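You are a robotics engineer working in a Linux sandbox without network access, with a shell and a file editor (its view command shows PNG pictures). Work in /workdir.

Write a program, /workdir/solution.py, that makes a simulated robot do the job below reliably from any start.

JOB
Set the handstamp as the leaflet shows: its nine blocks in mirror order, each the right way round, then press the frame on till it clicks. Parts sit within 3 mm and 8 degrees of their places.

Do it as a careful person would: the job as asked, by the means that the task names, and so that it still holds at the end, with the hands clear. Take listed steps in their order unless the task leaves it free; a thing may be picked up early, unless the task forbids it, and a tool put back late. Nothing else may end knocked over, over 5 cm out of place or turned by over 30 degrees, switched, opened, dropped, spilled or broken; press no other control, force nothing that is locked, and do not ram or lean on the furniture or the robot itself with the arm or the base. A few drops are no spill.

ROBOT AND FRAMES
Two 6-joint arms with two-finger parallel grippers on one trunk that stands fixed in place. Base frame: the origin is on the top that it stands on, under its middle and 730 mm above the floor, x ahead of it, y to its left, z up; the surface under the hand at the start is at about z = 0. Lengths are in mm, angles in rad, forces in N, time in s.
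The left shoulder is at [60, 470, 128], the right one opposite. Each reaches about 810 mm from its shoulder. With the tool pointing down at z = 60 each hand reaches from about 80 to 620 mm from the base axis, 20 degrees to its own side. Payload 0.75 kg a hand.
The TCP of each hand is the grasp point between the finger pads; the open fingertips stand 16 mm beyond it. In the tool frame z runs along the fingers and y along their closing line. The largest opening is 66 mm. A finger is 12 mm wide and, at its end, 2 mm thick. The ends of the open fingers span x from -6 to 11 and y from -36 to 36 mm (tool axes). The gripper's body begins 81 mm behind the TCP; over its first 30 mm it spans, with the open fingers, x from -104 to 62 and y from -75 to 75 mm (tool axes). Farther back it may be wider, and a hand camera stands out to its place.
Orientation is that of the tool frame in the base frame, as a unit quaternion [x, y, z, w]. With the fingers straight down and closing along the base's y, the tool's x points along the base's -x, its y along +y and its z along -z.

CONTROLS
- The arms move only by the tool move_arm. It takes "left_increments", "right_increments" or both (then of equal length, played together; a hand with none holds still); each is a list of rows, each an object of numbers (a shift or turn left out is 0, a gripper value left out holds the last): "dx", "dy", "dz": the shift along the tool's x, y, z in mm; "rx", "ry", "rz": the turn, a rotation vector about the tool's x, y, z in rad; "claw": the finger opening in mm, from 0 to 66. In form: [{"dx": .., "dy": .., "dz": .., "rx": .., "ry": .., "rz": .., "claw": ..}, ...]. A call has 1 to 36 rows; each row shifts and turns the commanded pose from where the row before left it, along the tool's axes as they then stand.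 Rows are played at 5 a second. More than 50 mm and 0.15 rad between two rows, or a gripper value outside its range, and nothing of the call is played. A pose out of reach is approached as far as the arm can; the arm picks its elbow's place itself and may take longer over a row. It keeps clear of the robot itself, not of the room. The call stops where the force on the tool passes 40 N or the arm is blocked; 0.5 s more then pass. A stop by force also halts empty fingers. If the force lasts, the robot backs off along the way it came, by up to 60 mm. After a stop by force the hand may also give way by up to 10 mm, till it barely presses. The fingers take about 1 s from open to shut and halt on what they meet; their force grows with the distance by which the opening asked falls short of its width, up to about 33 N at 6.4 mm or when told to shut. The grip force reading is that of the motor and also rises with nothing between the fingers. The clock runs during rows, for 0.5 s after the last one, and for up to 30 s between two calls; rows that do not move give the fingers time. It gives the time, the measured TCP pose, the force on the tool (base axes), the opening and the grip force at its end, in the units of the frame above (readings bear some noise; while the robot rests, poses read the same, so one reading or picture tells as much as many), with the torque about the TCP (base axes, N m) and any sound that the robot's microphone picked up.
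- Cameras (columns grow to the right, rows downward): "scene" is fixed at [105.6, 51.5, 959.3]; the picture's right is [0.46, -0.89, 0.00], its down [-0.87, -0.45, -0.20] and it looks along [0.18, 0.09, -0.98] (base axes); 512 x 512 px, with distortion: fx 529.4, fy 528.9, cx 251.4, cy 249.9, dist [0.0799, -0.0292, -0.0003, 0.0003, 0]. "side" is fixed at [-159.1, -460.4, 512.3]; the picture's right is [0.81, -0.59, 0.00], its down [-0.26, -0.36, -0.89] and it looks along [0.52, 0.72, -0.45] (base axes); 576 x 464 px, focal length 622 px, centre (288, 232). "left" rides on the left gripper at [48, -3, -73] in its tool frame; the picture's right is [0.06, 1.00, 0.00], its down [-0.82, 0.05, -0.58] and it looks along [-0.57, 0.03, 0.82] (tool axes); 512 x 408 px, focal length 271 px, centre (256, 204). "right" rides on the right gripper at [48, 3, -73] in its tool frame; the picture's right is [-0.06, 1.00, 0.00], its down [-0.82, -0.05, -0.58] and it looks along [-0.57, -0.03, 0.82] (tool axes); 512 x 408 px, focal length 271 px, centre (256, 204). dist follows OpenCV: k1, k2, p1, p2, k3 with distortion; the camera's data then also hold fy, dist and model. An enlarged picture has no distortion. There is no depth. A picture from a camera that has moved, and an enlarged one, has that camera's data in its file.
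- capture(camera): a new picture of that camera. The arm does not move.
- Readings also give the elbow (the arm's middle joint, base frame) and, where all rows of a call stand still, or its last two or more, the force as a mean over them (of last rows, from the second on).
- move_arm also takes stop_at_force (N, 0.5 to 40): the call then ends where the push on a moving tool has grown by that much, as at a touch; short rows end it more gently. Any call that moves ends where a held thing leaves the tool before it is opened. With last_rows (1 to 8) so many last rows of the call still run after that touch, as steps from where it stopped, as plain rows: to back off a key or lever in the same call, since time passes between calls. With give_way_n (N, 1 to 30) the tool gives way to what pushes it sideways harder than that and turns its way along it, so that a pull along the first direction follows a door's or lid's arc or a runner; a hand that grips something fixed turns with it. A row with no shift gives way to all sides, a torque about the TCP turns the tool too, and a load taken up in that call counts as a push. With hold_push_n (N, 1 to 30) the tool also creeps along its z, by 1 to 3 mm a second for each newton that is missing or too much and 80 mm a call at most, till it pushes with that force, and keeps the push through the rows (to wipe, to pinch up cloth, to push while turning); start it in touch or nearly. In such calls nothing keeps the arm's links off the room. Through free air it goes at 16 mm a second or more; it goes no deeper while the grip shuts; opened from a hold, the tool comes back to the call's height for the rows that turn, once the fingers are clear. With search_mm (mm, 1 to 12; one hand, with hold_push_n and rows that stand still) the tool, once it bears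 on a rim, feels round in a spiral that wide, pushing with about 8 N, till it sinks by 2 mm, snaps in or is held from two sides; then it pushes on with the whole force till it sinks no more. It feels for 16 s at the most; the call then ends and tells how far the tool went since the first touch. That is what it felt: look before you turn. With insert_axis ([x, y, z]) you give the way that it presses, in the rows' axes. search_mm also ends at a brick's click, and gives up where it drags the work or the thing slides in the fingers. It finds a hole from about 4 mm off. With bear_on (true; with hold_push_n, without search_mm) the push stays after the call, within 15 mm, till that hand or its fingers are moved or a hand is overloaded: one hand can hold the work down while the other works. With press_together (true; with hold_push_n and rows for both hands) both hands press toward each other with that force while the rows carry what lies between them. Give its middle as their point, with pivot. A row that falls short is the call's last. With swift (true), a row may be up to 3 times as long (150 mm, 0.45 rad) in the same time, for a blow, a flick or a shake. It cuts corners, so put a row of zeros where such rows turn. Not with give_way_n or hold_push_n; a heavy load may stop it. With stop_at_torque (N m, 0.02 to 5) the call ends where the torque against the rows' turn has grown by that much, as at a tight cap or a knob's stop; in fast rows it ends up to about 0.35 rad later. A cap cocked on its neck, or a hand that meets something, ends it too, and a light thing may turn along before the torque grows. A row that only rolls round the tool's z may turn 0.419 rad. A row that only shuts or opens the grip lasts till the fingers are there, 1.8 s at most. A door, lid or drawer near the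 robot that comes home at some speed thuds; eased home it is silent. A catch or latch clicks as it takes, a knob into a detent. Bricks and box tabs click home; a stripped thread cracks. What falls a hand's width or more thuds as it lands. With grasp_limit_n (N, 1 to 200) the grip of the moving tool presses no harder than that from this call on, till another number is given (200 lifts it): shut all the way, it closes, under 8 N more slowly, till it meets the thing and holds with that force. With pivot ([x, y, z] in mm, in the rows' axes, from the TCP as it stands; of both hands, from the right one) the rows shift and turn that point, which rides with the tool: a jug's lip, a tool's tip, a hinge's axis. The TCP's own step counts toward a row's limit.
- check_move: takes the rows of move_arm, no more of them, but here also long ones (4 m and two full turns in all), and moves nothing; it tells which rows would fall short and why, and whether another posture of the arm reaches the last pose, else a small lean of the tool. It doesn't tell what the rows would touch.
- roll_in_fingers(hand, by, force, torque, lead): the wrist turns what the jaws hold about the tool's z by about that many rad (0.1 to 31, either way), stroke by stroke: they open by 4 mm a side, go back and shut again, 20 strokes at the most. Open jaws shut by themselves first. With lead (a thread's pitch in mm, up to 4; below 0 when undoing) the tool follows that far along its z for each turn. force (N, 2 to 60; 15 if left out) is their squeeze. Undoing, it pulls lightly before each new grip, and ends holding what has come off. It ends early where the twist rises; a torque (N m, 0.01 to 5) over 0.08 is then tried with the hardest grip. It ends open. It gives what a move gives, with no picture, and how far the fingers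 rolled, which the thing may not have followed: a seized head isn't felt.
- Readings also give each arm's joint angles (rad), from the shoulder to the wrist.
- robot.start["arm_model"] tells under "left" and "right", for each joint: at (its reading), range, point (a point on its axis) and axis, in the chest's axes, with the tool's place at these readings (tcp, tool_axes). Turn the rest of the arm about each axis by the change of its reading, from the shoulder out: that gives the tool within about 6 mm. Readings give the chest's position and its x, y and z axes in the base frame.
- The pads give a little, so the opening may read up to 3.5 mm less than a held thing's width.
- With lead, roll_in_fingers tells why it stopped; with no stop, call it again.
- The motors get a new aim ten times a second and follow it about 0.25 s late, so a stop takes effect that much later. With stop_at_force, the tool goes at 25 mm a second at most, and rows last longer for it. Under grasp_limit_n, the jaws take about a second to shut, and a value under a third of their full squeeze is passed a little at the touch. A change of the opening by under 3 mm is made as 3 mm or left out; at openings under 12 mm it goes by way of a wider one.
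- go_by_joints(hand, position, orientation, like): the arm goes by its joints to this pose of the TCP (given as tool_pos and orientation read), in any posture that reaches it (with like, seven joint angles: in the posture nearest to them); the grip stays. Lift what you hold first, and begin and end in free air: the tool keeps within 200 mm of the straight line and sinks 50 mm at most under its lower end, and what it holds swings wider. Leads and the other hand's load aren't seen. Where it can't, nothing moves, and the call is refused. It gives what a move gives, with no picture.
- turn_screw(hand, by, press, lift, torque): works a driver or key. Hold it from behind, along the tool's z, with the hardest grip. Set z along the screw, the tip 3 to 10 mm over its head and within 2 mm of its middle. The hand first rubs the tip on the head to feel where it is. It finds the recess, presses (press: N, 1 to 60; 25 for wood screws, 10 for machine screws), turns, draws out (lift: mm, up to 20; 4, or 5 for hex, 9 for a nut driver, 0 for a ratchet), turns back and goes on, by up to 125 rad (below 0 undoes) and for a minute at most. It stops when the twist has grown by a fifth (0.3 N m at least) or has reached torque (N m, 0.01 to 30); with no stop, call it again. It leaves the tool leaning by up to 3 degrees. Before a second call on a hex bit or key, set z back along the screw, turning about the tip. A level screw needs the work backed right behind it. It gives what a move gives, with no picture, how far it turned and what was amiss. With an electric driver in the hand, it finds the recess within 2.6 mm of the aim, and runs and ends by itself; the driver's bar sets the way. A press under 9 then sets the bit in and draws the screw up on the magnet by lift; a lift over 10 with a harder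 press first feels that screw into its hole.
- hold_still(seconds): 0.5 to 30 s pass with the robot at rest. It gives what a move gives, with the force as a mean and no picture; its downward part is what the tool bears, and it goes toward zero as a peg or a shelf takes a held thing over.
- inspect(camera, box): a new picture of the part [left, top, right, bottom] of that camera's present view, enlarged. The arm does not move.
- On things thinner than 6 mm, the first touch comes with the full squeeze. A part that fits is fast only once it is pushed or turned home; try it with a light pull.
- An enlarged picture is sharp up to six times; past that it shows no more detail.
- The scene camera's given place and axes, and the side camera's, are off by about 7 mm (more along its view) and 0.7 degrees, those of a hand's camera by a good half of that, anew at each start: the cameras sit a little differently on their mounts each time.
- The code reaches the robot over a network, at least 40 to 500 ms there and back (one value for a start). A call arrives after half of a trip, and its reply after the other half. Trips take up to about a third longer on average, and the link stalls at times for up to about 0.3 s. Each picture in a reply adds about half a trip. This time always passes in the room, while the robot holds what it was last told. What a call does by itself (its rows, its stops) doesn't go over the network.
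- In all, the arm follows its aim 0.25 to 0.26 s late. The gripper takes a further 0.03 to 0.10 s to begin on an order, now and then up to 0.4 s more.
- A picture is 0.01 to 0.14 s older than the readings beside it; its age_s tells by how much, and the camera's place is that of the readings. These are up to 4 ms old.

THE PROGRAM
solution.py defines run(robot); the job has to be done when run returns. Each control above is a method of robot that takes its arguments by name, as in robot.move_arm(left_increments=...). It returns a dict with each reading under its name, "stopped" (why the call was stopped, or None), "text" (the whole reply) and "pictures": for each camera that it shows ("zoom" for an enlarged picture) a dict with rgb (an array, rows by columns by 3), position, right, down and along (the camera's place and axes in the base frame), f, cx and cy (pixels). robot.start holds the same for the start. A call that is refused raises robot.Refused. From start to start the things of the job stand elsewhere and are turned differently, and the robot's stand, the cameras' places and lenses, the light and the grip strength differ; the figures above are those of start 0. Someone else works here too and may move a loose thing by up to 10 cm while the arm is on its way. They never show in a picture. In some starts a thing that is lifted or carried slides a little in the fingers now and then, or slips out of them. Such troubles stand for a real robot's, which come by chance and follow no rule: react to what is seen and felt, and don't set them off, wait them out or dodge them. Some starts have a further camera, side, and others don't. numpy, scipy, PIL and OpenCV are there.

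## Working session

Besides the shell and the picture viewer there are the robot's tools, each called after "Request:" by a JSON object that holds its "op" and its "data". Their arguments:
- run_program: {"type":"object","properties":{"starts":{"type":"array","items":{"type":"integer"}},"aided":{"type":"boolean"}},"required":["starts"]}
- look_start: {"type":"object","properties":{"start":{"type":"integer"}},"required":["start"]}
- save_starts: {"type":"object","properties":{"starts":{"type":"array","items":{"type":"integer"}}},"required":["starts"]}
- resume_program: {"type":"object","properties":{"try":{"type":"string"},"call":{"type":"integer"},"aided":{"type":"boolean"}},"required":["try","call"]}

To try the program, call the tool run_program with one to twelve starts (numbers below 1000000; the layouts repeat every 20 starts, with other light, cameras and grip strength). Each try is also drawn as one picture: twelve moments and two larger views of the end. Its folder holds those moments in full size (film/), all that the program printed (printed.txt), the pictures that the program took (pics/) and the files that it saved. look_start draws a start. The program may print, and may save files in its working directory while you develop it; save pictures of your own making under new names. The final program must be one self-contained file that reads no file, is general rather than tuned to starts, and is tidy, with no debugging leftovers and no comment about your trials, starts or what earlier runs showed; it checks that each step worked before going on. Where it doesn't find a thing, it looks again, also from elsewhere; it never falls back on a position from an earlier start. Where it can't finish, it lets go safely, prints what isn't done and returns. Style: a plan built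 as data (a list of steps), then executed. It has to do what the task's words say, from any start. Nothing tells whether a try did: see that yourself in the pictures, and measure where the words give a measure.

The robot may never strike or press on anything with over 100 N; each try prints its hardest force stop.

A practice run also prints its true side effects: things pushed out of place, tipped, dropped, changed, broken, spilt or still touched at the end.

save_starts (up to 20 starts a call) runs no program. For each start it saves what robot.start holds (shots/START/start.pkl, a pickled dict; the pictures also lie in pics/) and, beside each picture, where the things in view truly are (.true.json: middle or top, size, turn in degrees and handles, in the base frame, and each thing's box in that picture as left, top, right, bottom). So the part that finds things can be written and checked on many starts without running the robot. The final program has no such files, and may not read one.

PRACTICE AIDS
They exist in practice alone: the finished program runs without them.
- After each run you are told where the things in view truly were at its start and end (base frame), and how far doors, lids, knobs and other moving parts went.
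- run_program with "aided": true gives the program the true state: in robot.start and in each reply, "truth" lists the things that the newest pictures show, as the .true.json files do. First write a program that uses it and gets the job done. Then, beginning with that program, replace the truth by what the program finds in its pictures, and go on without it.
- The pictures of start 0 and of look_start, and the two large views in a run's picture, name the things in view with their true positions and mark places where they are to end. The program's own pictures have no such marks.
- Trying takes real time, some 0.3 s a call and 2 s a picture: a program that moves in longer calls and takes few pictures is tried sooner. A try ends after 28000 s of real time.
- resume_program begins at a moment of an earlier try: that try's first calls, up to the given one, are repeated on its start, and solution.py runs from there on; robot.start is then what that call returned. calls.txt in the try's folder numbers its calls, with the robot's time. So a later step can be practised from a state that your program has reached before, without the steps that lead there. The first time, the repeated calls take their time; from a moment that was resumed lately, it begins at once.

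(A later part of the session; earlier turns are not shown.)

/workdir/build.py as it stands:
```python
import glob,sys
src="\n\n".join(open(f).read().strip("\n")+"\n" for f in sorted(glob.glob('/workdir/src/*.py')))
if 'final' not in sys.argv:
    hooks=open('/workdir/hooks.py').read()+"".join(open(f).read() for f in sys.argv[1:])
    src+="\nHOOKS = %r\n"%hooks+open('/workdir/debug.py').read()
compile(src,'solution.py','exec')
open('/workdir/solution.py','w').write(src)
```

Request:
{"op": "run_program", "data": {"starts": [3]}}

```text
start 3: the program ran to its end; ended at 715 s after 382 calls; force stops 0; side effects: stamp two is still touched; picture: runs/013_start3/film.png
truly, at the start (base frame, mm): letter m block middle [299.0, 168.0, 23.0], turned -3.0 degrees; letter i block middle [270.0, -160.0, 23.0], turned -178.0 degrees; letter n block middle [209.0, -184.0, 23.0], turned 138.0 degrees; letter t block middle [221.0, 188.0, 23.0], turned -104.0 degrees; figure four block middle [270.0, -215.0, 23.0], turned -79.0 degrees; figure seven block middle [205.0, 140.0, 23.0], turned -84.0 degrees; figure two block middle [280.0, 266.0, 23.0], turned -67.0 degrees; figure three block middle [302.0, 70.0, 23.0], turned -51.0 degrees; figure eight block middle [228.0, -240.0, 23.0], turned -133.0 degrees; retaining frame middle [344.0, -84.0, 15.0], turned -101.0 degrees; letter k block middle [270.0, -270.0, 23.0], turned -96.0 degrees; type holder middle [220.0, -10.0, 40.0], turned -90.0 degrees; type board middle [280.0, -10.0, 27.0], turned -90.0 degrees; handstamp leaflet middle [560.0, 5.0, 133.0], turned -87.0 degrees; figure six block middle [205.0, -270.0, 23.0], turned -83.0 degrees; letter a block middle [205.0, 250.0, 23.0],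 turned -76.0 degrees
truly, at the end (base frame, mm): letter m block middle [220.0, -77.0, 64.0], turned -90.0 degrees; letter i block middle [220.0, -62.0, 64.0], turned 90.0 degrees; letter n block middle [220.0, -47.0, 64.0], turned 90.0 degrees; letter t block middle [220.0, -32.0, 64.0], turned -90.0 degrees; figure four block middle [220.0, -9.0, 64.0], turned -90.0 degrees; figure seven block middle [220.0, 5.0, 65.0], turned -91.0 degrees; figure two block middle [223.0, 19.0, 74.0], turned -93.0 degrees; figure three block middle [302.0, 68.0, 23.0], turned -51.0 degrees; figure eight block middle [228.0, -242.0, 23.0], turned -133.0 degrees; retaining frame middle [344.0, -86.0, 15.0], turned -101.0 degrees; type holder middle [220.0, -13.0, 40.0], turned -90.0 degrees; type board middle [280.0, -12.0, 27.0], turned -90.0 degrees; letter a block middle [205.0, 248.0, 23.0], turned -76.0 degrees; letter k block middle [270.0, -272.0, 23.0], turned -96.0 degrees; figure six block middle [205.0, -273.0, 23.0], turned -83.0 degrees; handstamp leaflet middle [560.0, 5.0, 133.0], turned -87.0 degrees
py", line 1133, in seat_block
    raise Setback(f"block {glyph} does not go into its pocket")
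<run_path>.Setback: block 2 does not go into its pocket
```

```bash
cd /workdir && cut -c7-210 runs/013*/log.txt | grep -v "survey\|sight_block\|approach\|File\|~\|inner" | head -70
```

```text
 c3   find_fingers (np.True_, array([ 0.07, -2.17, -6.24, -0.51,  0.05, -0.19])) _fingers:1.00/0.00/114
 c6   find_fingers (np.True_, array([  3.44,  -6.01, -12.69,  -0.29,  -0.21,   0.16])) _fingers:1.00/0.00/114
 c8   find_holder [227.04 -14.01  60.    -0.    -0.   -90.53] d_holder:0.76/0.00/669 d_holder:0.82/0.00/718
 c22   true_up [-15.34 -15.87   1.48   0.02   5.55   0.42] -> [  7.89 -14.09   0.43   0.17   0.65  -0.05] d [-0.13  0.03  0.12 -1.8   4.41  0.51] t_holder:0.57/0.00/495
 c24   true_up [  5.96 -14.21   2.65   0.11  -1.48  -0.35] -> [ -0.04 -12.79   0.36   0.15  -0.19  -0.01] d [-0.28  0.22  0.28 -1.41  2.83 -0.06] t_holder:0.76/0.00/612
 c27   true_up [  0.23 -12.6    0.19  -1.99  -0.86  -0.1 ] -> [-3.25 -3.54  0.23 -0.18 -0.13  0.02] d [-0.33  0.24  0.28 -2.91  1.55 -0.01] t_holder:0.73/0.00/533
 c27   sight_holder right [223.53 -10.72  60.23  -0.24   0.04 -90.51] 
 c31   true_up [  2.22 -10.91  -0.07   0.08  -0.98   6.59] -> [ -3.54 -10.19  -0.08   0.05  -0.14   0.08] d [-0.06  0.01 -0.   -0.37  0.8  -6.55] t_holder:0.69/0.00/601
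 c33   true_up [ -3.91 -10.06   0.01  -0.01  -0.47   0.1 ] -> [-5.72 -8.85 -0.05  0.09 -0.11  0.  ] d [-0.14  0.03 -0.03 -0.58  1.11 -6.71] t_holder:0.66/0.00/513
 c36   true_up [-5.65 -8.54  0.23  0.85  0.06  0.07] -> [ -5.33 -10.63  -0.     0.2   -0.05   0.  ] d [-0.25  0.07 -0.04  0.07  1.2  -6.94] t_holder:0.72/0.00/489
 c36   sight_holder left [216.46  -8.58  60.     0.12  -0.2  -90.52] 
 c36 > set_block M
 c36 > pick_block left M
 c45   sink 18.41275970953106 [297.76 169.34  39.37] F [1.1, -0.7, 2.6] 
 c46   grip 0 20 (13.9, 15.7) 
 c48   pick_block left M held [ 0.22  0.02  0.04  0.12 -0.1   0.32] _in_hand:0.91/1.00/122
 c48 > stand_block left M
 c54   sink 4 [307.3   -7.09  49.26] F [0.3, -0.9, 1.6] 
 c55   sink 4 [307.22  -7.19  45.95] F [0.3, -1.5, 2.9] 
 c56   sink 4 [306.52  -6.39  39.86] F [0.7, -1.4, 1.8] 
 c57   sink 4 [307.31  -7.02  38.34] F [1.2, -1.4, 2.7] 
 c58   sink 4 [307.81  -7.81  37.93] F [0.7, -2.1, 12.8] 
 c59   grip 26 (25.9, 0.1) 
 c60 > pick_block right M
 c71   sink 17.99995202998405 [312.97 -13.49  38.95] F [1.2, 1.8, 3.3] 
 c72   grip 0 20 (13.9, 16.0) 
 c74   pick_block right M held [ 0.56 -0.09 -1.13 -0.11 -0.17  0.05] _in_hand:0.97/1.00/133
 c74 > seat_block right M
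 c77   sight_pocket right M 6 off [-0.94  1.5  50.18  0.34  1.   -0.13] held [ 0.57 -0.05 -1.11  0.24 -0.15  0.19] H [ 76.06 222.94  59.45   0.22  -0.75  -0.44] _in_hand:0.98/0.99/134 t_pocket:0.92/0.00/2
 c80   sight_pocket right M 3 off [-0.9   0.91 23.12 -0.61  0.68 -0.05] held [ 0.63 -0.05 -1.14  0.24 -0.23  0.2 ] H [ 76.46 221.89  59.16   0.8   -1.18  -0.21] _in_hand:0.99/0.99/136 t_pocket:0.98/0.00/2
 c83   sight_pocket right M off [ 0.06  0.92  2.88 -0.77  0.49  0.08] held [ 0.54 -0.06 -1.1   0.16 -0.11  0.04] H [ 76.5  221.22  59.47   1.6   -1.73  -0.23] _in_hand:0.99/0.99/136 t_pocket:1.00/0.00/226
 c86   sight_pocket right M off [ 0.1   0.16  2.37 -0.34 -0.07  0.13] held [ 0.6  -0.05 -1.22  0.3  -0.06  0.12] H [ 76.42 221.09  59.39   2.09  -1.73  -0.21] _in_hand:0.99/0.99/136 t_pocket:0.96/0.00/214
 c87   sink 12.365264121735006 [220.38 -77.81  79.64] F [1.1, 0.2, 6.4] 
 c88   sight_pocket right M off [  3.12   0.48 -11.64   0.15  -3.5    0.39] held [ 4.02  0.24 -4.18  1.02 -3.59  0.38] H [ 76.38 220.69  59.45   2.41  -1.61  -0.09] _in_hand:0.90/0.90/117 t_pocket:0.99/0.
 c89   grip 26 (25.9, 0.1) 
 c90 > set_block I
 c90 > pick_block right I
 c99   sink 18.25599286323363 [ 270.51 -164.22   38.22] F [1.3, 0.9, 1.4] 
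 c100   grip 0 20 (13.9, 15.9) 
 c102   pick_block right I held [ 0.58  0.06  0.59  0.19 -0.4  -0.01] _in_hand:1.00/1.00/113
 c102 > seat_block right I
 c105   sight_pocket right I 6 off [ 2.78  0.52 47.59  0.15 -0.05  0.36] held [ 0.76  0.04  0.2   0.23 -0.07  0.13] H [ 60.22 222.87  59.57   2.52  -1.34  -0.35] _in_hand:0.99/1.00/111 t_pocket:0.93/0.00/
 c108   sight_pocket right I 3 off [-0.53  1.75 22.93 -0.02 -0.42 -0.11] held [ 0.91  0.02  0.04  0.2  -0.21 -0.01] H [ 60.66 221.87  59.29   2.69  -1.13  -0.22] _in_hand:1.00/1.00/112 t_pocket:0.94/0.00/
 c111   sight_pocket right I off [-1.79  0.25  2.94 -0.1   1.41  0.27] held [ 0.11 -0.    0.56  0.08  1.02  0.16] H [ 60.89 221.16  59.16   2.89  -1.07  -0.21] _in_hand:0.98/1.00/112 t_pocket:0.99/0.00/18
 c114   sight_pocket right I off [ 0.75  0.56  2.3  -0.03 -0.51 -0.43] held [ 0.77 -0.    0.26  0.13 -0.16 -0.12] H [ 60.83 221.2   59.46   3.07  -1.57  -0.15] _in_hand:1.00/1.00/112 t_pocket:0.97/0.00/20
 c117   sight_pocket right I off [ 0.19  0.73  2.5   0.12 -0.11 -0.05] held [ 0.84  0.02  0.14  0.21 -0.16 -0.07] H [ 60.99 221.15  59.33   3.13  -1.68  -0.16] _in_hand:1.00/1.00/112 t_pocket:0.99/0.00/20
 c120   sight_pocket right I off [ 0.04 -0.24  2.31 -0.24  0.11 -0.1 ] held [ 0.82  0.04  0.16  0.24 -0.13 -0.18] H [ 60.68 221.08  59.25   3.18  -1.66  -0.15] _in_hand:1.00/1.00/112 t_pocket:0.98/0.00/19
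 c121   sink 12.311732182623636 [219.3  -62.16  78.5 ] F [-0.9, 1.3, 4.8] 
 c122   sight_pocket right I off [ 1.85 -0.71 -9.13 -1.09 -4.12  0.31] held [ 2.99 -0.34 -0.36 -0.58 -4.34  0.14] H [ 60.71 221.22  59.26   3.24  -1.6   -0.11] _in_hand:0.94/1.00/102 t_pocket:0.96/0.00/19
 c123   grip 26 (25.9, 0.0) 
 c124 > set_block N
 c124 > pick_block right N
 c134   sink 17.44708860525334 [ 208.61 -187.78   40.54] F [-0.1, 1.4, 1.6] 
 c135   grip 0 20 (13.9, 16.3) 
 c137   pick_block right N held [ 0.89 -0.13 -1.78 -0.31 -0.23 -0.01] _in_hand:0.94/1.00/131
 c137 > seat_block right N
 c140   sight_pocket right N 6 off [ 1.08  1.17 45.32  0.34 -0.26 -0.16] held [ 0.85 -0.1  -1.9  -0.11  0.28 -0.15] H [ 44.77 222.52  59.17   3.06  -0.92  -0.33] _in_hand:0.99/1.00/138 t_pocket:0.96/0.00/
 c143   sight_pocket right N 3 off [-0.35 -1.26 22.85  0.1  -0.56 -0.19] held [ 1.09 -0.14 -1.95 -0.19 -0.25 -0.23] H [ 45.16 222.03  59.14   2.94  -0.72  -0.28] _in_hand:0.96/0.95/135 t_pocket:0.98/0.00/
 c146   sight_pocket right N off [-0.06  0.63  2.99  0.22  0.27  0.17] held [ 1.02 -0.08 -1.87 -0.09 -0.16  0.05] H [ 45.4  221.49  59.02   2.95  -1.16  -0.18] _in_hand:0.96/0.96/135 t_pocket:1.00/0.00/17
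 c149   sight_pocket right N off [0.08 0.6  2.71 0.1  0.04 0.15] held [ 1.01 -0.1  -1.84 -0.13 -0.16  0.  ] H [ 45.37 221.36  59.     2.93  -1.39  -0.16] _in_hand:0.97/0.95/136 t_pocket:0.99/0.00/177
 c153   sight_pocket right N off [-0.52  0.13  2.42 -0.    0.13  0.08] held [ 0.98 -0.08 -1.78 -0.09 -0.21  0.02] H [ 45.17 221.32  59.1    2.9   -1.34  -0.17] _in_hand:0.97/0.95/136 t_pocket:0.99/0.00/17
 c156   sight_pocket right N off [ 0.39 -0.01  1.81  0.21  0.28  0.02] held [ 1.07 -0.06 -2.03  0.04 -0.09  0.03] H [ 45.33 221.42  59.2    2.88  -1.41  -0.2 ] _in_hand:0.97/0.95/136 t_pocket:0.99/0.00/17
 c157   sink 11.812401497839296 [219.33 -46.55  80.39] F [0.6, 1.4, 6.6] 
 c158   sight_pocket right N off [  2.64   0.18 -10.75   1.19  -3.29   0.77] held [ 4.1   0.19 -4.29  1.   -3.63  0.72] H [ 45.41 221.19  59.11   2.89  -1.26  -0.17] _in_hand:0.95/1.00/126 t_pocket:0.96/0
 c159   grip 26 (25.9, 0.1) 
 c160 > set_block T
 c160 > pick_block left T
 c171   sink 18.212025242202934 [217.67 187.37  40.3 ] F [0.4, -0.3, 1.9] 
 c172   grip 0 20 (13.9, 17.5) 
 c174   pick_block left T held [ 0.73 -0.07 -0.76 -0.27 -0.24  0.28] _in_hand:0.99/1.00/110
```

```bash
cd /workdir && ls && wc -l src/*.py debug.py hooks.py dev.py build.py && cat src/a_geom.py src/b_models.py
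```

```text
an1.py
an2.py
an3.py
an4.py
an5.py
blockfit.pkl
build.py
cal_block.py
cal_finger.py
cal_holder.py
debug.py
dev.py
fitblock.py
fitframe.py
fitholder.py
holderfit.pkl
hooks.py
kin.py
lib0.py
mont.py
pics
runs
shots
solution.py
src
start0
t_find.py
v
vis0.py
x_rep.py
   87 src/a_geom.py
  229 src/b_models.py
  181 src/c_fit.py
  241 src/d_arm.py
   94 src/e_find.py
  315 src/f_job.py
   60 debug.py
   13 hooks.py
   27 dev.py
    7 build.py
 1254 total
"""Sets the handstamp to print MINT 47238 and presses its retaining frame on.

The scene camera finds the parts roughly. Every grasp and every insertion is then steered
with the hand's own camera, by fitting edge models of the parts to its pictures.
Lengths are in mm, poses are 4x4 matrices in the base frame.
"""
import copy
import itertools

import cv2
import numpy as np
from scipy.ndimage import gaussian_filter1d
from scipy.spatial.transform import Rotation


class Setback(Exception):
    """A step did not work out."""


# ---------------------------------------------------------------- poses


def rot(vector):
    return Rotation.from_rotvec(np.array(vector, float)).as_matrix()


def rotvec(matrix):
    return Rotation.from_matrix(matrix[:3, :3]).as_rotvec()


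def pose(place=(0, 0, 0), turn=None):
    T = np.eye(4)
    T[:3, 3] = place
    if turn is not None:
        T[:3, :3] = turn
    return T


def shift(x=0.0, y=0.0, z=0.0):
    return pose((x, y, z))


def spin(yaw):
    return pose(turn=rot((0, 0, yaw)))


def inv(T):
    return pose(-T[:3, :3].T @ T[:3, 3], T[:3, :3].T)


def apply(T, points):
    return np.asarray(points, float) @ T[:3, :3].T + T[:3, 3]


def gap(T, goal):
    """The shift and the turn, in base axes, that bring a pose to the goal."""
    return np.r_[goal[:3, 3] - T[:3, 3], rotvec(goal[:3, :3] @ T[:3, :3].T)]


def yaw_of(T):
    return np.arctan2(T[1, 0], T[0, 0])


def wrap(angle):
    return (angle + np.pi) % (2 * np.pi) - np.pi


def unit(v):
    return v / (np.linalg.norm(v, axis=-1, keepdims=True) + 1e-12)


def norm(v):
    return float(np.linalg.norm(v))


def grid(*axes):
    """All combinations of the given values, one to a row."""
    return np.stack(np.meshgrid(*axes, indexing="ij"), -1).reshape(-1, len(axes)).astype(float)


def span(half, step):
    return np.arange(-half, half + step / 2, step)


UP = np.array([0.0, 0.0, 1.0])
DOWNWARD = pose(turn=np.diag([-1.0, 1.0, -1.0]))

# ---------------------------------------------------------------- models of the parts

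BOARD_Z = 10.0

# A block's origin is the middle of its sole; y points to the top of its glyph.
FOOT = (6.0, 9.5, 8.2)
STEM = (6.0, 7.42, 23.6)
STEM_ROUNDING = 0.47
GLYPH_TOP = 25.1
STROKE = 0.84
W, H = 3.95, 5.63
LOOP = [(1.94, 0), (W, 1.76), (W, 3.87), (1.94, H), (-1.94, H), (-W, 3.87), (-W, 1.76), (-1.94, 0), (1.94, 0)]
GLYPHS = {
    "M": [[(-W, -H), (-W, H), (0, -0.75), (W, H), (W, -H)]],
    "I": [[(-2.5, H), (2.5, H)], [(0, H), (0, -H)], [(-2.5, -H), (2.5, -H)]],
    "N": [[(-W, H), (-W, -H), (W, H), (W, -H)]],
    "T": [[(-W, H), (W, H)], [(0, H), (0, -H)]],
    "4": [[(-1.98, -H), (-1.98, H), (W, -2.5), (-W, -2.5)]],
    "7": [[(W, H), (-W, H), (1.32, -H)]],
    "2": [[(W, 3.9), (1.97, H), (-1.97, H), (-W, 3.9), (-W, 1.8), (W, -H), (-W, -H)]],
    "3": [[(3.9, 4.2), (2.1, H), (-2, H), (-3.8, 3.95), (-3.8, 1.7), (-2.04, 0.1), (0.7, 0.15)],
          [(-2.04, 0.1), (-W, -1.66), (-W, -3.9), (-2, -H), (2.06, -H), (3.9, -4.2)]],
    "8": [LOOP, [(x, -y) for x, y in LOOP]],
    "K": [[(W, H), (W, -H)], [(-W, H), (3.85, -0.94)], [(1.37, 1.18), (-W, -H)]],
    "A": [[(-W, -H), (0, H), (W, -H)], [(-2.57, -2.25), (2.57, -2.25)]],
    "6": [[(-2.3, H), (0.42, H), (W, 1.95), (W, -3.83), (1.96, -H), (-1.96, -H), (-W, -3.83),
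           (-W, -0.92), (-1.91, 0.97), (W, 0.97)]],
}
SAME_BOTH_WAYS = "IN8"

# The holder's origin is the middle of its top face; x runs to the right as seen from its red mark.
HOLDER_Z = 60.0
HOLDER = (88.75, 18.0, 11.0)
POCKET = (6.5, 10.0, 8.0)
POCKET_X = [-63.75 + 15.0 * k + 7.5 * (k > 4) for k in range(9)]
PIN_X, PIN_RADIUS, PIN_TOP = 80.75, 3.0, 8.0
CRADLE = (95.0, 25.0, -6.0)

# The frame's origin is the middle of its underside.
FRAME = (88.75, 18.0, 8.5)
WINDOW = (71.25, 8.0)
FRAME_ROUNDING = 0.3

# A finger in the tool's axes: its end, and how each face leans for a mm back from the end.
TIP_Z = 16.0
TIP_X = (-1.8, 7.85)
TIP_THICKNESS = 1.73
LEAN = {"far": 0.348, "near": 0.25, "inner": 0.094, "outer": 0.385}

# The colour that falls off from the inside of an edge to its outside; ANY takes every contrast.
ANY, RED, PALE, DARK = (0, 0, 0), (1, -2, 1), (0, 0, 1.7), (-0.6, -0.6, -0.6)
EDGE = np.dtype([("at", float, 3), ("way", float, 3), ("a", float, 3), ("b", float, 3),
                 ("cue", float, 3), ("rounding", float), ("crease", float), ("weight", float)])


def edge_points(at, way, a, b, cue=ANY, rounding=0.0, crease=0.0, weight=1.0):
    """Points on an edge between faces with normals a and b.

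    The edge counts as an outline, and with the share `crease` also where both faces show.
    """
    edges = np.zeros(len(at), EDGE)
    for name, value in zip(EDGE.names, (at, way, a, b, cue, rounding, crease, weight)):
        edges[name] = value
    return edges


def line(start, end, a, b, step=1.0, trim=1.0, **kind):
    start, end = np.array(start, float), np.array(end, float)
    length, way = norm(end - start), unit(end - start)
    along = np.linspace(trim, length - trim, max(2, round((length - 2 * trim) / step) + 1))
    return edge_points(start + along[:, None] * way, way, a, b, **kind)


def corners(half):
    x, y = half[:2]
    return [((x, y), (0, 1, 0)), ((-x, y), (-1, 0, 0)), ((-x, -y), (0, -1, 0)), ((x, -y), (1, 0, 0))]


def rim(half, z, facing, x=0.0, hollow=False, **kind):
    """The four level edges of a box, or of an opening, whose level face looks up (1) or down (-1)."""
    c = corners(half)
    return np.concatenate([
        line((c[i][0][0] + x, c[i][0][1], z), (c[i - 3][0][0] + x, c[i - 3][0][1], z),
             np.multiply(c[i][1], -1 if hollow else 1), facing * UP, **kind) for i in range(4)])


def posts(half, z0, z1, **kind):
    c = corners(half)
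    return np.concatenate([line((*c[i][0], z0), (*c[i][0], z1), c[i][1], c[i - 1][1], **kind)
                           for i in range(4)])


def ring(x, radius, z, facing, hollow=False, **kind):
    angle = np.arange(16) * np.pi / 8
    out = np.c_[np.cos(angle), np.sin(angle), 0 * angle]
    return edge_points(out * radius + (x, 0, z), np.cross(UP, out), -out if hollow else out,
                       facing * UP, **kind)


def box(low, high):
    """A convex solid: rows (normal, offset), with normal . point <= offset inside."""
    return np.c_[np.vstack([np.eye(3), -np.eye(3)]), np.r_[high, np.negative(low)]]


def slab(half, z0, z1, x=0.0, y=0.0):
    return box((x - half[0], y - half[1], z0), (x + half[0], y + half[1], z1))


def placed(T, solids, grow=0.0):
    out = []
    for solid in solids:
        normals = solid[:, :3] @ T[:3, :3].T
        out.append(np.c_[normals, solid[:, 3] + normals @ T[:3, 3] + grow])
    return out


def hidden(eye, points, solids):
    """Which of the points lie behind or in one of the solids."""
    out = np.zeros(len(points), bool)
    for solid in solids:
        rate = (points - eye) @ solid[:, :3].T
        t = (solid[:, 3] - solid[:, :3] @ eye) / np.where(abs(rate) < 1e-9, 1e-9, rate)
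        enter = np.where(rate <= -1e-9, t, 0).max(1)
        out |= enter < np.where(rate > -1e-9, t, 1).min(1).clip(max=1)
    return out


def stroke_distance(glyph, xy):
    best = np.full(xy.shape[:-1], np.inf)
    for stroke in GLYPHS[glyph]:
        for p, q in zip(np.array(stroke[:-1], float), np.array(stroke[1:], float)):
            t = ((xy - p) @ (q - p) / ((q - p) @ (q - p))).clip(0, 1)
            best = np.minimum(best, np.linalg.norm(xy - p - t[..., None] * (q - p), axis=-1))
    return best


def glyph_edges(glyph):
    spine, out = [], []
    around = np.arange(10) * np.pi / 5 + 0.3
    for stroke in GLYPHS[glyph]:
        stroke = np.array(stroke, float)
        for p, q in zip(stroke[:-1], stroke[1:]):
            count = max(2, round(norm(q - p) / 0.8))
            for t, side in grid((np.arange(count) + 0.5) / count, (-1, 1)):
                spine.append(p + t * (q - p))
                out.append(side * unit(q - p)[::-1] * (-1, 1))
        for p in stroke:
            spine += [p] * len(around)
            out += list(np.c_[np.cos(around), np.sin(around)])
    spine, out = np.array(spine), np.array(out)
    free = stroke_distance(glyph, spine + out * (STROKE + 0.7)) > STROKE + 0.68
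    at, out = (spine + out * STROKE)[free], np.pad(out[free], ((0, 0), (0, 1)))
    return np.concatenate([
        edge_points(np.c_[at, np.full(len(at), z)], np.cross(UP, out), out, facing * UP, cue=RED, weight=0.6)
        for z, facing in ((GLYPH_TOP, 1), (STEM[2], -1))])


class Model:
    """Edges to look for, the solids that hide them, and the point that the fit turns about."""

    def __init__(self, edges, solids=(), middle=(0, 0, 0), blend=0.0):
        self.edges, self.solids = np.concatenate(edges), list(solids)
        self.middle, self.blend = np.array(middle, float), blend


BLOCK_SOLIDS = [slab(FOOT, 0, FOOT[2]), slab(STEM, 0, STEM[2])]


def block_model(glyph, cue):
    edges = [rim(FOOT, 0, -1, cue=cue), rim(FOOT, FOOT[2], 1, cue=cue), posts(FOOT, 0, FOOT[2], cue=cue),
             rim(STEM, STEM[2], 1, cue=cue, rounding=STEM_ROUNDING),
             posts(STEM, FOOT[2], STEM[2], cue=cue, rounding=STEM_ROUNDING)]
    return Model(edges + ([glyph_edges(glyph)] if glyph else []), BLOCK_SOLIDS, (0, 0, 15))


def holder_model(filled=()):
    """The holder, with blocks in the filled pockets."""
    edges = [rim(HOLDER, 0, 1, step=1.5, crease=0.3)]
    edges += [line((-55, s * HOLDER[1], -HOLDER[2]), (55, s * HOLDER[1], -HOLDER[2]), (0, s, 0), -UP, step=3.0)
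              for s in (1, -1)]
    edges += [rim(POCKET, 0, 1, x, hollow=True, crease=0.4) for k, x in enumerate(POCKET_X) if k not in filled]
    solids = [slab((PIN_RADIUS + 0.5,) * 2, 0, PIN_TOP + 0.5, x) for x in (-PIN_X, PIN_X)]
    solids += [slab(np.add(STEM, 1), 0, GLYPH_TOP - POCKET[2] + 1, POCKET_X[k]) for k in filled]
    return Model(edges, solids, blend=0.2)


FRAME_SOLIDS = [
    *(slab((FRAME[0] - 1, (FRAME[1] - WINDOW[1]) / 2), 0, FRAME[2], y=s * (FRAME[1] + WINDOW[1]) / 2) for s in (1, -1)),
    *(slab(((FRAME[0] - WINDOW[0]) / 2, FRAME[1] - 1), 0, FRAME[2], x=s * (FRAME[0] + WINDOW[0]) / 2) for s in (1, -1))]


def frame_model():
    edges = []
    for z, facing in ((0, -1), (FRAME[2], 1)):
        edges += [rim(FRAME, z, facing, step=1.5, trim=4.0, cue=DARK, rounding=FRAME_ROUNDING),
                  rim(WINDOW, z, facing, hollow=True, step=1.5, cue=DARK, rounding=FRAME_ROUNDING)]
    return Model(edges, FRAME_SOLIDS, (0, 0, FRAME[2] / 2))


def finger_solids(opening):
    def face(normal, point):
        normal = unit(np.array(normal, float))
        return np.r_[normal, normal @ point]

    solids = []
    for side in (1, -1):
        y = side * opening / 2
        solids.append(np.array([
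            face((0, 0, 1), (0, 0, TIP_Z)), face((0, 0, -1), (0, 0, -60)),
            face((-1, 0, LEAN["far"]), (TIP_X[0], 0, TIP_Z)), face((1, 0, LEAN["near"]), (TIP_X[1], 0, TIP_Z)),
            face((0, -side, -LEAN["inner"]), (0, y, TIP_Z)),
            face((0, side, LEAN["outer"]), (0, y + side * TIP_THICKNESS, TIP_Z))]))
    return solids


def finger_model(opening):
    edges = []
    for side in (1, -1):
        y = side * opening / 2
        far, near = np.array([TIP_X[0], y, TIP_Z]), np.array([TIP_X[1], y, TIP_Z])
        outer, inward = near + (0, side * TIP_THICKNESS, 0), (0, -side, 0)
        edges += [
            line(far, near, inward, UP, step=0.5, cue=DARK),
            line(far, far + 22 * np.array([-LEAN["far"], side * LEAN["inner"], -1]),
                 inward, (-1, 0, LEAN["far"]), cue=DARK),
            line(outer, outer + 18 * np.array([LEAN["near"], side * LEAN["outer"], -1]),
                 (1, 0, LEAN["near"]), (0, side, LEAN["outer"]), cue=DARK)]
    return Model(edges, middle=(0, 0, TIP_Z))
```

```bash
cd /workdir && cat src/c_fit.py src/d_arm.py
```

```text
# ---------------------------------------------------------------- pictures and model fitting


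class Shot:
    """A picture without distortion, and its camera."""

    def __init__(self, picture):
        self.image = np.asarray(picture["rgb"], np.float32)
        axes = np.c_[picture["right"], picture["down"], picture["along"]]
        self.pose = pose(picture["position"], Rotation.from_matrix(axes).as_matrix())
        self.f, self.centre = picture["f"], np.array([picture["cx"], picture["cy"]])
        self.size = np.array(self.image.shape[1::-1])

    @property
    def eye(self):
        return self.pose[:3, 3]

    def pixel(self, points):
        local = apply(inv(self.pose), points)
        return self.f * local[..., :2] / np.maximum(local[..., 2:], 1.0) + self.centre

    def on_plane(self, pixels, T):
        """Where the rays of these pixels meet the xy plane of pose T, in T's axes."""
        flat = (np.asarray(pixels, float) - self.centre) / self.f
        rays = np.concatenate([flat, np.ones_like(flat[..., :1])], -1) @ (T[:3, :3].T @ self.pose[:3, :3]).T
        eye = apply(inv(T), self.eye)
        return eye - rays * (eye[2] / rays[..., 2:])

    def shows(self, pixels, margin=0.0):
        return ((pixels > margin) & (pixels < self.size - margin)).all(-1)

    def scale(self, point):
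        """Pixels to the mm at that point."""
        return self.f / max(apply(inv(self.pose), point)[2], 1.0)

    def read(self, pixels, image=None):
        pixels = (pixels - 0.5).astype(np.float32)
        return cv2.remap(self.image if image is None else image, pixels[..., 0], pixels[..., 1],
                         cv2.INTER_LINEAR, borderMode=cv2.BORDER_REPLICATE)

    def flatten(self, T, xs, ys, image=None):
        """The picture laid on the xy plane of pose T, indexed [x, y], and where it shows that plane."""
        pixels = self.pixel(apply(T, grid(xs, ys, [0]))).reshape(len(xs), len(ys), 2)
        return self.read(pixels, image), self.shows(pixels)


def redness(rgb):
    log = np.log(rgb + 12.0)
    return log[..., 0] - 2 * log[..., 1] + log[..., 2]


def contrast(slope, cue, colour):
    """How strong an edge is, given the slope of the colour from its inside to its outside."""
    strength = np.where(cue.any(-1), -(slope * cue).sum(-1), np.linalg.norm(slope, axis=-1))
    return np.maximum(strength, 0) / (colour.mean(-1) + 25)


def edges_in_view(shot, model, T, screens=(), margin=3.0):
    """The model's edge points that the picture should show, with their outward ways in the picture."""
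    edges, eye = model.edges.copy(), apply(inv(T), shot.eye)
    sight = unit(eye - edges["at"])
    fa, fb = (sight * edges["a"]).sum(1), (sight * edges["b"]).sum(1)
    outline, crease = fa * fb < 0, (fa > 0) & (fb > 0)
    edges["weight"] *= np.where(outline, 1.0, crease * edges["crease"])
    edges["cue"][crease] = ANY
    outward = unit(edges["a"] * abs(fb)[:, None] + edges["b"] * abs(fa)[:, None])
    keep = (edges["weight"] > 0) & ~hidden(eye, edges["at"], placed(np.eye(4), model.solids, -0.05))
    edges["at"] += edges["rounding"][:, None] * (outward - edges["a"] - edges["b"])
    points = apply(T, edges["at"])
    pixels = shot.pixel(points)
    keep &= shot.shows(pixels, margin) & ~hidden(shot.eye, points, screens)
    edges, points, pixels, outward = edges[keep], points[keep], pixels[keep], outward[keep]
    along = shot.pixel(points + 0.5 * edges["way"] @ T[:3, :3].T) - pixels
    across = unit(along[:, ::-1] * (-1, 1))
    flip = ((shot.pixel(points + 0.5 * outward @ T[:3, :3].T) - pixels) * across).sum(1) < 0
    across[flip] *= -1
    keep = np.linalg.norm(along, axis=1) > 0.08 * shot.scale(apply(T, model.middle))
    return edges[keep], pixels[keep], along[keep], across[keep]


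class Sighting:
    """For each edge point in view, the strongest few edges of the picture within reach (mm) of it."""

    def __init__(self, shot, model, T, screens, reach):
        self.shot = shot
        self.edges, self.pixels, along, self.across = edges_in_view(shot, model, T, screens)
        if not len(self.edges):
            return
        depth = apply(inv(shot.pose) @ T, self.edges["at"])[:, 2]
        self.scale = shot.f / depth
        scale = np.median(self.scale)
        steps = span(np.ceil(reach * scale) + 5, 0.5)
        lines = self.pixels[:, None] + self.across[:, None] * steps[:, None]
        colour = np.mean([shot.read(lines + t * along[:, None]) for t in span(1, 0.5)], 0)
        slope = 2 * gaussian_filter1d(colour, 1.5, axis=1, order=1)
        strength = contrast(slope, self.edges["cue"][:, None], colour)
        if model.blend:
            strength = gaussian_filter1d(strength, 2 * max(model.blend * scale, 1.0), axis=1)
        before, here, after = strength[:, :-2], strength[:, 1:-1], strength[:, 2:]
        peaks = np.where((here > before) & (here >= after) & (abs(steps[1:-1]) < steps[-1] - 2), here, 0)
        exact = steps[1:-1] + 0.25 * (before - after) / np.minimum(before - 2 * here + after, -1e-9)
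        best = np.argsort(-peaks, axis=1)[:, :4]
        self.offsets, peaks = np.take_along_axis(exact, best, 1), np.take_along_axis(peaks, best, 1)
        relative = peaks / (peaks[:, :1] + 1e-9)
        self.trust = ((peaks - 0.008) / (peaks + 0.03)).clip(0) * np.sqrt(relative)

    def misses(self, T, width):
        """Each point's distance (mm) to its likeliest edge, and the trust in that match."""
        moved = ((self.shot.pixel(apply(T, self.edges["at"])) - self.pixels) * self.across).sum(1)
        miss = (self.offsets - moved[:, None]) / self.scale[:, None]
        width = np.maximum(width, 0.6 / self.scale)[:, None]
        trust = self.trust / (1 + (miss / width) ** 2) ** 2
        rows, best = np.arange(len(miss)), trust.argmax(1)
        return miss[rows, best], trust[rows, best]

    def rates(self, T, middle):
        """How far each point moves across its edge (mm) for a shift and a turn of the part."""
        camera = inv(self.shot.pose) @ T
        local = apply(camera, self.edges["at"])
        way = np.c_[self.across, -(self.across * local[:, :2]).sum(1) / local[:, 2]] @ camera[:3, :3]
        return np.c_[way, np.cross(self.edges["at"] - middle, way)]


class Fit:
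    """A fitted pose, the share of its edge points that were found, and their number."""

    def __init__(self, T, found=0.0, count=0, red=0.0):
        self.pose, self.found, self.count, self.red = T, found, count, red


def fit(shots, model, guess, slack, reaches, screens=(), start=None, middle=None):
    """Fits the model's pose to the pictures.

    slack holds how far it may plausibly lie from the guess: along and about the model's x, y and z.
    """
    middle = model.middle if middle is None else np.array(middle, float)
    stiffness = np.diag(1 / np.square(slack))
    T = guess if start is None else start
    for reach in reaches:
        sightings = [s for s in (Sighting(shot, model, T, screens, reach) for shot in shots) if len(s.edges)]
        if not sightings:
            return Fit(guess)
        for width in reach * np.array([0.8, 0.6, 0.45, 0.35]):
            off = inv(T) @ guess
            normal, pull = stiffness.copy(), stiffness @ np.r_[apply(off, middle) - middle, rotvec(off)]
            for s in sightings:
                miss, trust = s.misses(T, width)
                rates = s.rates(T, middle)
                weight = trust * s.edges["weight"] / (0.15 ** 2 + (0.5 / s.scale) ** 2 + (0.3 * width) ** 2)
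                normal += rates.T @ (rates * weight[:, None])
                pull += rates.T @ (weight * miss)
            step = np.linalg.solve(normal, pull)
            T = T @ pose(middle + step[:3], rot(step[3:])) @ pose(-middle)
    found = np.concatenate([s.misses(T, 0.3)[1] for s in sightings]) > 0.15
    red = (np.concatenate([s.edges["cue"] for s in sightings]) == RED).all(1)
    return Fit(T, found.mean(), int(found.sum()), found[red].mean() if red.any() else 0.0)


def sweep(shot, model, guess, shifts, yaws=(0.0,), screens=(), blur=0.6, most=260):
    """Of the guess shifted (in its own axes) and turned in all these ways, the pose that fits best."""
    middle = apply(guess, model.middle)
    sigma = max(blur * shot.scale(middle), 0.8)
    smooth = cv2.GaussianBlur(shot.image, (0, 0), sigma)
    by_row, by_column = (g * sigma for g in np.gradient(smooth, axis=(0, 1)))
    best, best_score = guess, -1.0
    for yaw in yaws:
        T = guess @ pose(model.middle) @ spin(yaw) @ pose(-model.middle)
        edges, _, _, across = edges_in_view(shot, model, T, screens)
        if not len(edges):
            continue
        some = np.linspace(0, len(edges) - 1, min(most, len(edges))).astype(int)
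        edges, across = edges[some], across[some].astype(np.float32)
        for part in np.array_split(shifts @ guess[:3, :3].T, len(shifts) // 1500 + 1):
            pixels = shot.pixel(apply(T, edges["at"]) + part[:, None])
            slope = shot.read(pixels, by_column) * across[:, :1] + shot.read(pixels, by_row) * across[:, 1:]
            strength = contrast(slope, edges["cue"].astype(np.float32), shot.read(pixels, smooth))
            scores = (strength / (strength + 0.08) * shot.shows(pixels)).mean(1)
            if scores.max() > best_score:
                best, best_score = pose(part[scores.argmax()]) @ T, scores.max()
    return best, best_score

# ---------------------------------------------------------------- the robot


class Link:
    """Calls the robot's controls and keeps the newest readings."""

    def __init__(self, robot):
        self.robot, self.readings = robot, robot.start

    def call(self, control, **arguments):
        self.readings = getattr(self.robot, control)(**arguments)
        return self.readings


class Camera:
    def __init__(self, robot, name):
        self.robot, self.name = robot, name
        self.first = Shot(robot.start["pictures"][name])

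    def take(self, points=None, at=None):
        """A picture of the whole view, or an enlarged one of these points for the camera at that pose."""
        view = copy.copy(self.first)
        view.pose = view.pose if at is None else at
        pixels = np.array([(0, 0), view.size]) if points is None else view.pixel(points).clip(0, view.size)
        low, high = pixels.min(0), pixels.max(0)
        size = np.round(view.size * ((high - low + 6) / view.size).max().clip(0.17, 1.0))
        corner = np.round((low + high - size) / 2).clip(0, view.size - size)
        box = [int(v) for v in (*corner, *(corner + size))]
        return Shot(self.robot.inspect(camera=self.name, box=box)["pictures"]["zoom"])


class Chain:
    """The kinematics of one arm."""

    JOINTS = [0, 1, 3, 4, 5, 6]

    def __init__(self, start, side):
        model = start["arm_model"][side]
        chest = pose(start["chest position"], np.transpose(start["chest axes"]))
        self.zero, self.limits = (np.array(model[key])[self.JOINTS] for key in ("at", "range"))
        self.points = apply(chest, model["point"])[self.JOINTS]
        self.axes = unit(np.array(model["axis"])[self.JOINTS] @ chest[:3, :3].T)
        self.tool = chest @ pose(model["tcp"], Rotation.from_matrix(np.transpose(model["tool_axes"])).as_matrix())
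        self.shoulder = self.points[1]

    def forward(self, joints):
        """The tool's pose, and its rates of shift and turn for each joint."""
        T, axes, points = np.eye(4), [], []
        for axis, point, turn in zip(self.axes, self.points, Rotation.from_rotvec(
                self.axes * (joints - self.zero)[:, None]).as_matrix()):
            axes.append(T[:3, :3] @ axis)
            points.append(apply(T, point))
            T = T @ pose(point - turn @ point, turn)
        T = T @ self.tool
        return T, np.vstack([np.cross(axes, T[:3, 3] - points).T, np.transpose(axes)])

    def inverse(self, goal, joints):
        """The joints nearest to the given ones that reach the goal, or None."""
        for _ in range(40):
            T, rates = self.forward(joints)
            step = np.linalg.lstsq(rates, gap(T, goal), rcond=None)[0]
            joints = joints + step * min(1.0, 0.3 / (abs(step).max() + 1e-12))
            joints[2] = max(joints[2], 0.1)
            if abs(step).max() < 1e-6:
                return joints
        return None

    def allows(self, joints, margin):
        return joints is not None and (abs(joints - self.limits.mean(1)) < np.ptp(self.limits, axis=1) / 2 - margin).all()

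    def posture(self, goal, margin=0.08):
        """The joints for a hand that points about downward, or None where the arm cannot stand so."""
        out = goal[:2, 3] - self.shoulder[:2]
        joints = self.inverse(goal, np.array([np.arctan2(out[1], out[0]) * self.axes[0, 2], 0.3, 1.0, 0, 1.8, 0]))
        if joints is None:
            return None
        joints[5] = wrap(joints[5])
        return joints if self.allows(joints, margin) and joints[2] > 5 * margin else None

    def solve(self, goal, joints):
        """The joints for the goal, the short way round if the wrist's range has room for that."""
        near = self.inverse(goal, joints)
        joints = near if self.allows(near, 0.0) else self.posture(goal, 0.0)
        if joints is None:
            raise Setback("a place is out of reach")
        return joints


class Arm:
    """One arm with its gripper and camera.

    Each joint follows its command only once that leads by some amount, which differs with the
    direction. The arm learns these leads as it moves, and adds them to its commands.
    """

    SIDEWAYS = np.array([True, False, False, True, False, True])

    def __init__(self, link, side):
        self.link, self.side = link, side
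        self.camera = Camera(link.robot, side)
        # The given kinematics and camera mount go with the readings; the others are corrected from pictures.
        self.given, self.chain = Chain(link.readings, side), Chain(link.readings, side)
        self.given_mount = self.mount = inv(self.tool_as_read) @ self.camera.first.pose
        slack, sag = np.array([4, 18, 10, 5, 7, 5]) / 1000, np.array([0, 14, 8, 0, 0, 0]) / 1000
        self.leads = np.array([-slack - sag, slack - sag])
        self.command, self.aimed = None, None

    def reading(self, name):
        return self.link.readings[f"{self.side}_{name}"]

    @property
    def opening(self):
        return self.reading("grip_width")

    @property
    def tool_as_read(self):
        return pose(self.reading("tool_pos"), Rotation.from_quat(self.reading("orientation")).as_matrix())

    @property
    def joints(self):
        """The joint angles, made finer with the help of the tool's pose."""
        joints = np.array(self.reading("joint angles"))[Chain.JOINTS]
        T, rates = self.given.forward(joints)
        weight = np.repeat([0.015, 1.0], 3)
        return joints + np.linalg.lstsq(np.vstack([rates * weight[:, None], np.eye(6)]),
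                                        np.r_[gap(T, self.tool_as_read) * weight, np.zeros(6)], rcond=None)[0]

    @property
    def tool(self):
        return self.chain.forward(self.joints)[0]

    def look(self, points=None):
        shot = self.camera.take(points, self.tool @ self.mount)
        correction = self.tool @ inv(self.given.forward(self.joints)[0])
        shot.pose = correction @ shot.pose @ inv(self.given_mount) @ self.mount
        return shot

    def tool_in(self, shot):
        return shot.pose @ inv(self.mount)

    def fingers_in(self, shot):
        return placed(self.tool_in(shot), finger_solids(self.opening), 0.7)

    def true_up(self, seen, known):
        """Corrects the joints' zeros by a thing of known pose; gives the pose at which it shows then."""
        tool, rates = self.chain.forward(self.joints)
        doubt, spread = np.array([12, 12, 1.5, 0.012, 0.012, 0.01]), np.array([8, 8, 12, 35, 35, 90]) / 1000
        self.chain.zero -= np.linalg.lstsq(
            np.vstack([rates / doubt[:, None], np.diag(1 / spread)]),
            np.r_[gap(tool, known @ inv(seen) @ tool) / doubt, np.zeros(6)], rcond=None)[0]
        return self.tool @ inv(tool) @ seen

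    def anchor(self, lift=0.0):
        """Sets the command outright, so that it is known again."""
        self.command = shift(z=lift) @ self.tool_as_read
        self.link.call("go_by_joints", hand=self.side, position=self.command[:3, 3].tolist(),
                       orientation=Rotation.from_matrix(self.command[:3, :3]).as_quat().tolist())

    def play(self, commands, claw=None, **options):
        """Commands these poses, a row for each where the limits allow; tells whether all were played."""
        rows = []
        for goal in commands:
            way = gap(self.command, goal)
            for left in range(int(max(norm(way[:3]) / 48, norm(way[3:]) / 0.145)) + 1, 0, -1):
                step = inv(self.command) @ goal
                # The robot takes shifts to a tenth of a mm and turns to a hundredth of a degree.
                move, turn = np.round(step[:3, 3] / left, 1), np.radians(np.round(np.degrees(rotvec(step) / left), 2))
                rows.append(dict(zip(("dx", "dy", "dz", "rx", "ry", "rz"), np.r_[move, turn].tolist())))
                self.command = self.command @ pose(move, rot(turn))
        if claw is not None:
            rows[0]["claw"] = float(claw)
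        for first in range(0, len(rows), 36):
            reply = self.link.call("move_arm", **{f"{self.side}_increments": rows[first:first + 36]}, **options)
            if reply["stopped"]:
                self.anchor(10)
                return False
        return True

    def lead(self, ways):
        return self.leads.mean(0) + ways * (self.leads[1] - self.leads[0]) / 2

    def follow(self, path, claw=None, gain=0.6):
        """Moves the joints along a path. Those that move the tool sideways are left free of pull at its end."""
        ways = np.sign(np.diff(path, axis=0)) * (np.ptp(path, axis=0) > 0.0015)
        commands = [path[0] + self.lead(0.8 * ways[0])]
        commands += [joints + self.lead(way) for joints, way in zip(path[1:], ways)]
        commands += [commands[-1], path[-1] + self.lead(ways[-1] * ~self.SIDEWAYS)]
        self.aimed = path[-1]
        if not self.play([self.given.forward(c)[0] for c in commands], claw):
            return False
        miss = (path[-1] - self.joints).clip(-0.015, 0.015)
        for joint in np.flatnonzero(ways[-1] * (path[-1] - path[0]) > 0.004):
            self.leads[int(ways[-1, joint] > 0), joint] += gain * miss[joint]
        return True

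    def move(self, goal, claw=None, pace=35.0, learn=True):
        """Goes in a straight line to the goal, by so many mm a row."""
        first, start = self.joints, self.tool
        last = self.chain.solve(goal, first)
        way = goal[:3, 3] - start[:3, 3]
        count = int(1.3 * max(norm(way) / pace, abs(last - first)[[0, 5]].sum() / 0.14)) + 2
        path = [first]
        for t in np.arange(1, count) / count:
            t -= 0.3 * np.sin(2 * np.pi * t) / (2 * np.pi)
            between = first + t * (last - first)
            T = pose(start[:3, 3] + t * way, self.chain.forward(between)[0][:3, :3])
            joints = self.chain.inverse(T, between)
            path.append(between if joints is None else joints)
        return self.follow(np.array(path + [last]), claw, 0.6 * learn)

    def approach(self, goal, height=10.0, rows=4, gain=0.5):
        """Comes down onto the goal, with every joint arriving from the same side each time."""
        last, above, below = (self.chain.solve(shift(z=z) @ goal, self.joints) for z in (0, height, -5))
        ways = np.where(self.SIDEWAYS, 1.0, np.sign(below - last))
        first = last - ways * np.maximum(ways * (last - above), 0.009)
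        for _ in range(3):
            self.follow(np.linspace(self.joints, first, 4))
            if (ways * (last - self.joints)).min() > 0.003:
                break
        return self.follow(np.linspace(first, last, rows + 1), gain=gain)

    def sink(self, depth, pace=2.5):
        """Carries on straight down after an approach."""
        last = self.chain.solve(shift(z=-depth) @ self.chain.forward(self.aimed)[0], self.aimed)
        return self.follow(np.linspace(self.aimed, last, int(depth / pace) + 2), gain=0.0)

    def rise(self, height, pace=8.0, learn=True):
        return self.move(shift(z=height) @ self.tool, pace=pace, learn=learn)

    def grip(self, opening, force=200.0):
        self.play([self.command] * 4, opening, grasp_limit_n=force)

    def find_fingers(self):
        """Corrects the camera's pose so that the fingers show where the readings put them."""
        shot = self.look(apply(self.tool, grid((-12, 14), (-30, 30), (-6, TIP_Z))))
        tool, model = self.tool_in(shot), finger_model(self.opening)
        rough, _ = sweep(shot, model, tool, grid(span(14, 1), span(12, 1), span(14, 2)))
        seen = fit([shot], model, tool, (5, 5, 5, 0.007, 0.007, 0.007), (2.5, 1.5, 0.8, 0.5), start=rough)
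        if seen.found > 0.8:
            self.mount = inv(seen.pose) @ shot.pose
        return seen.found > 0.8
```

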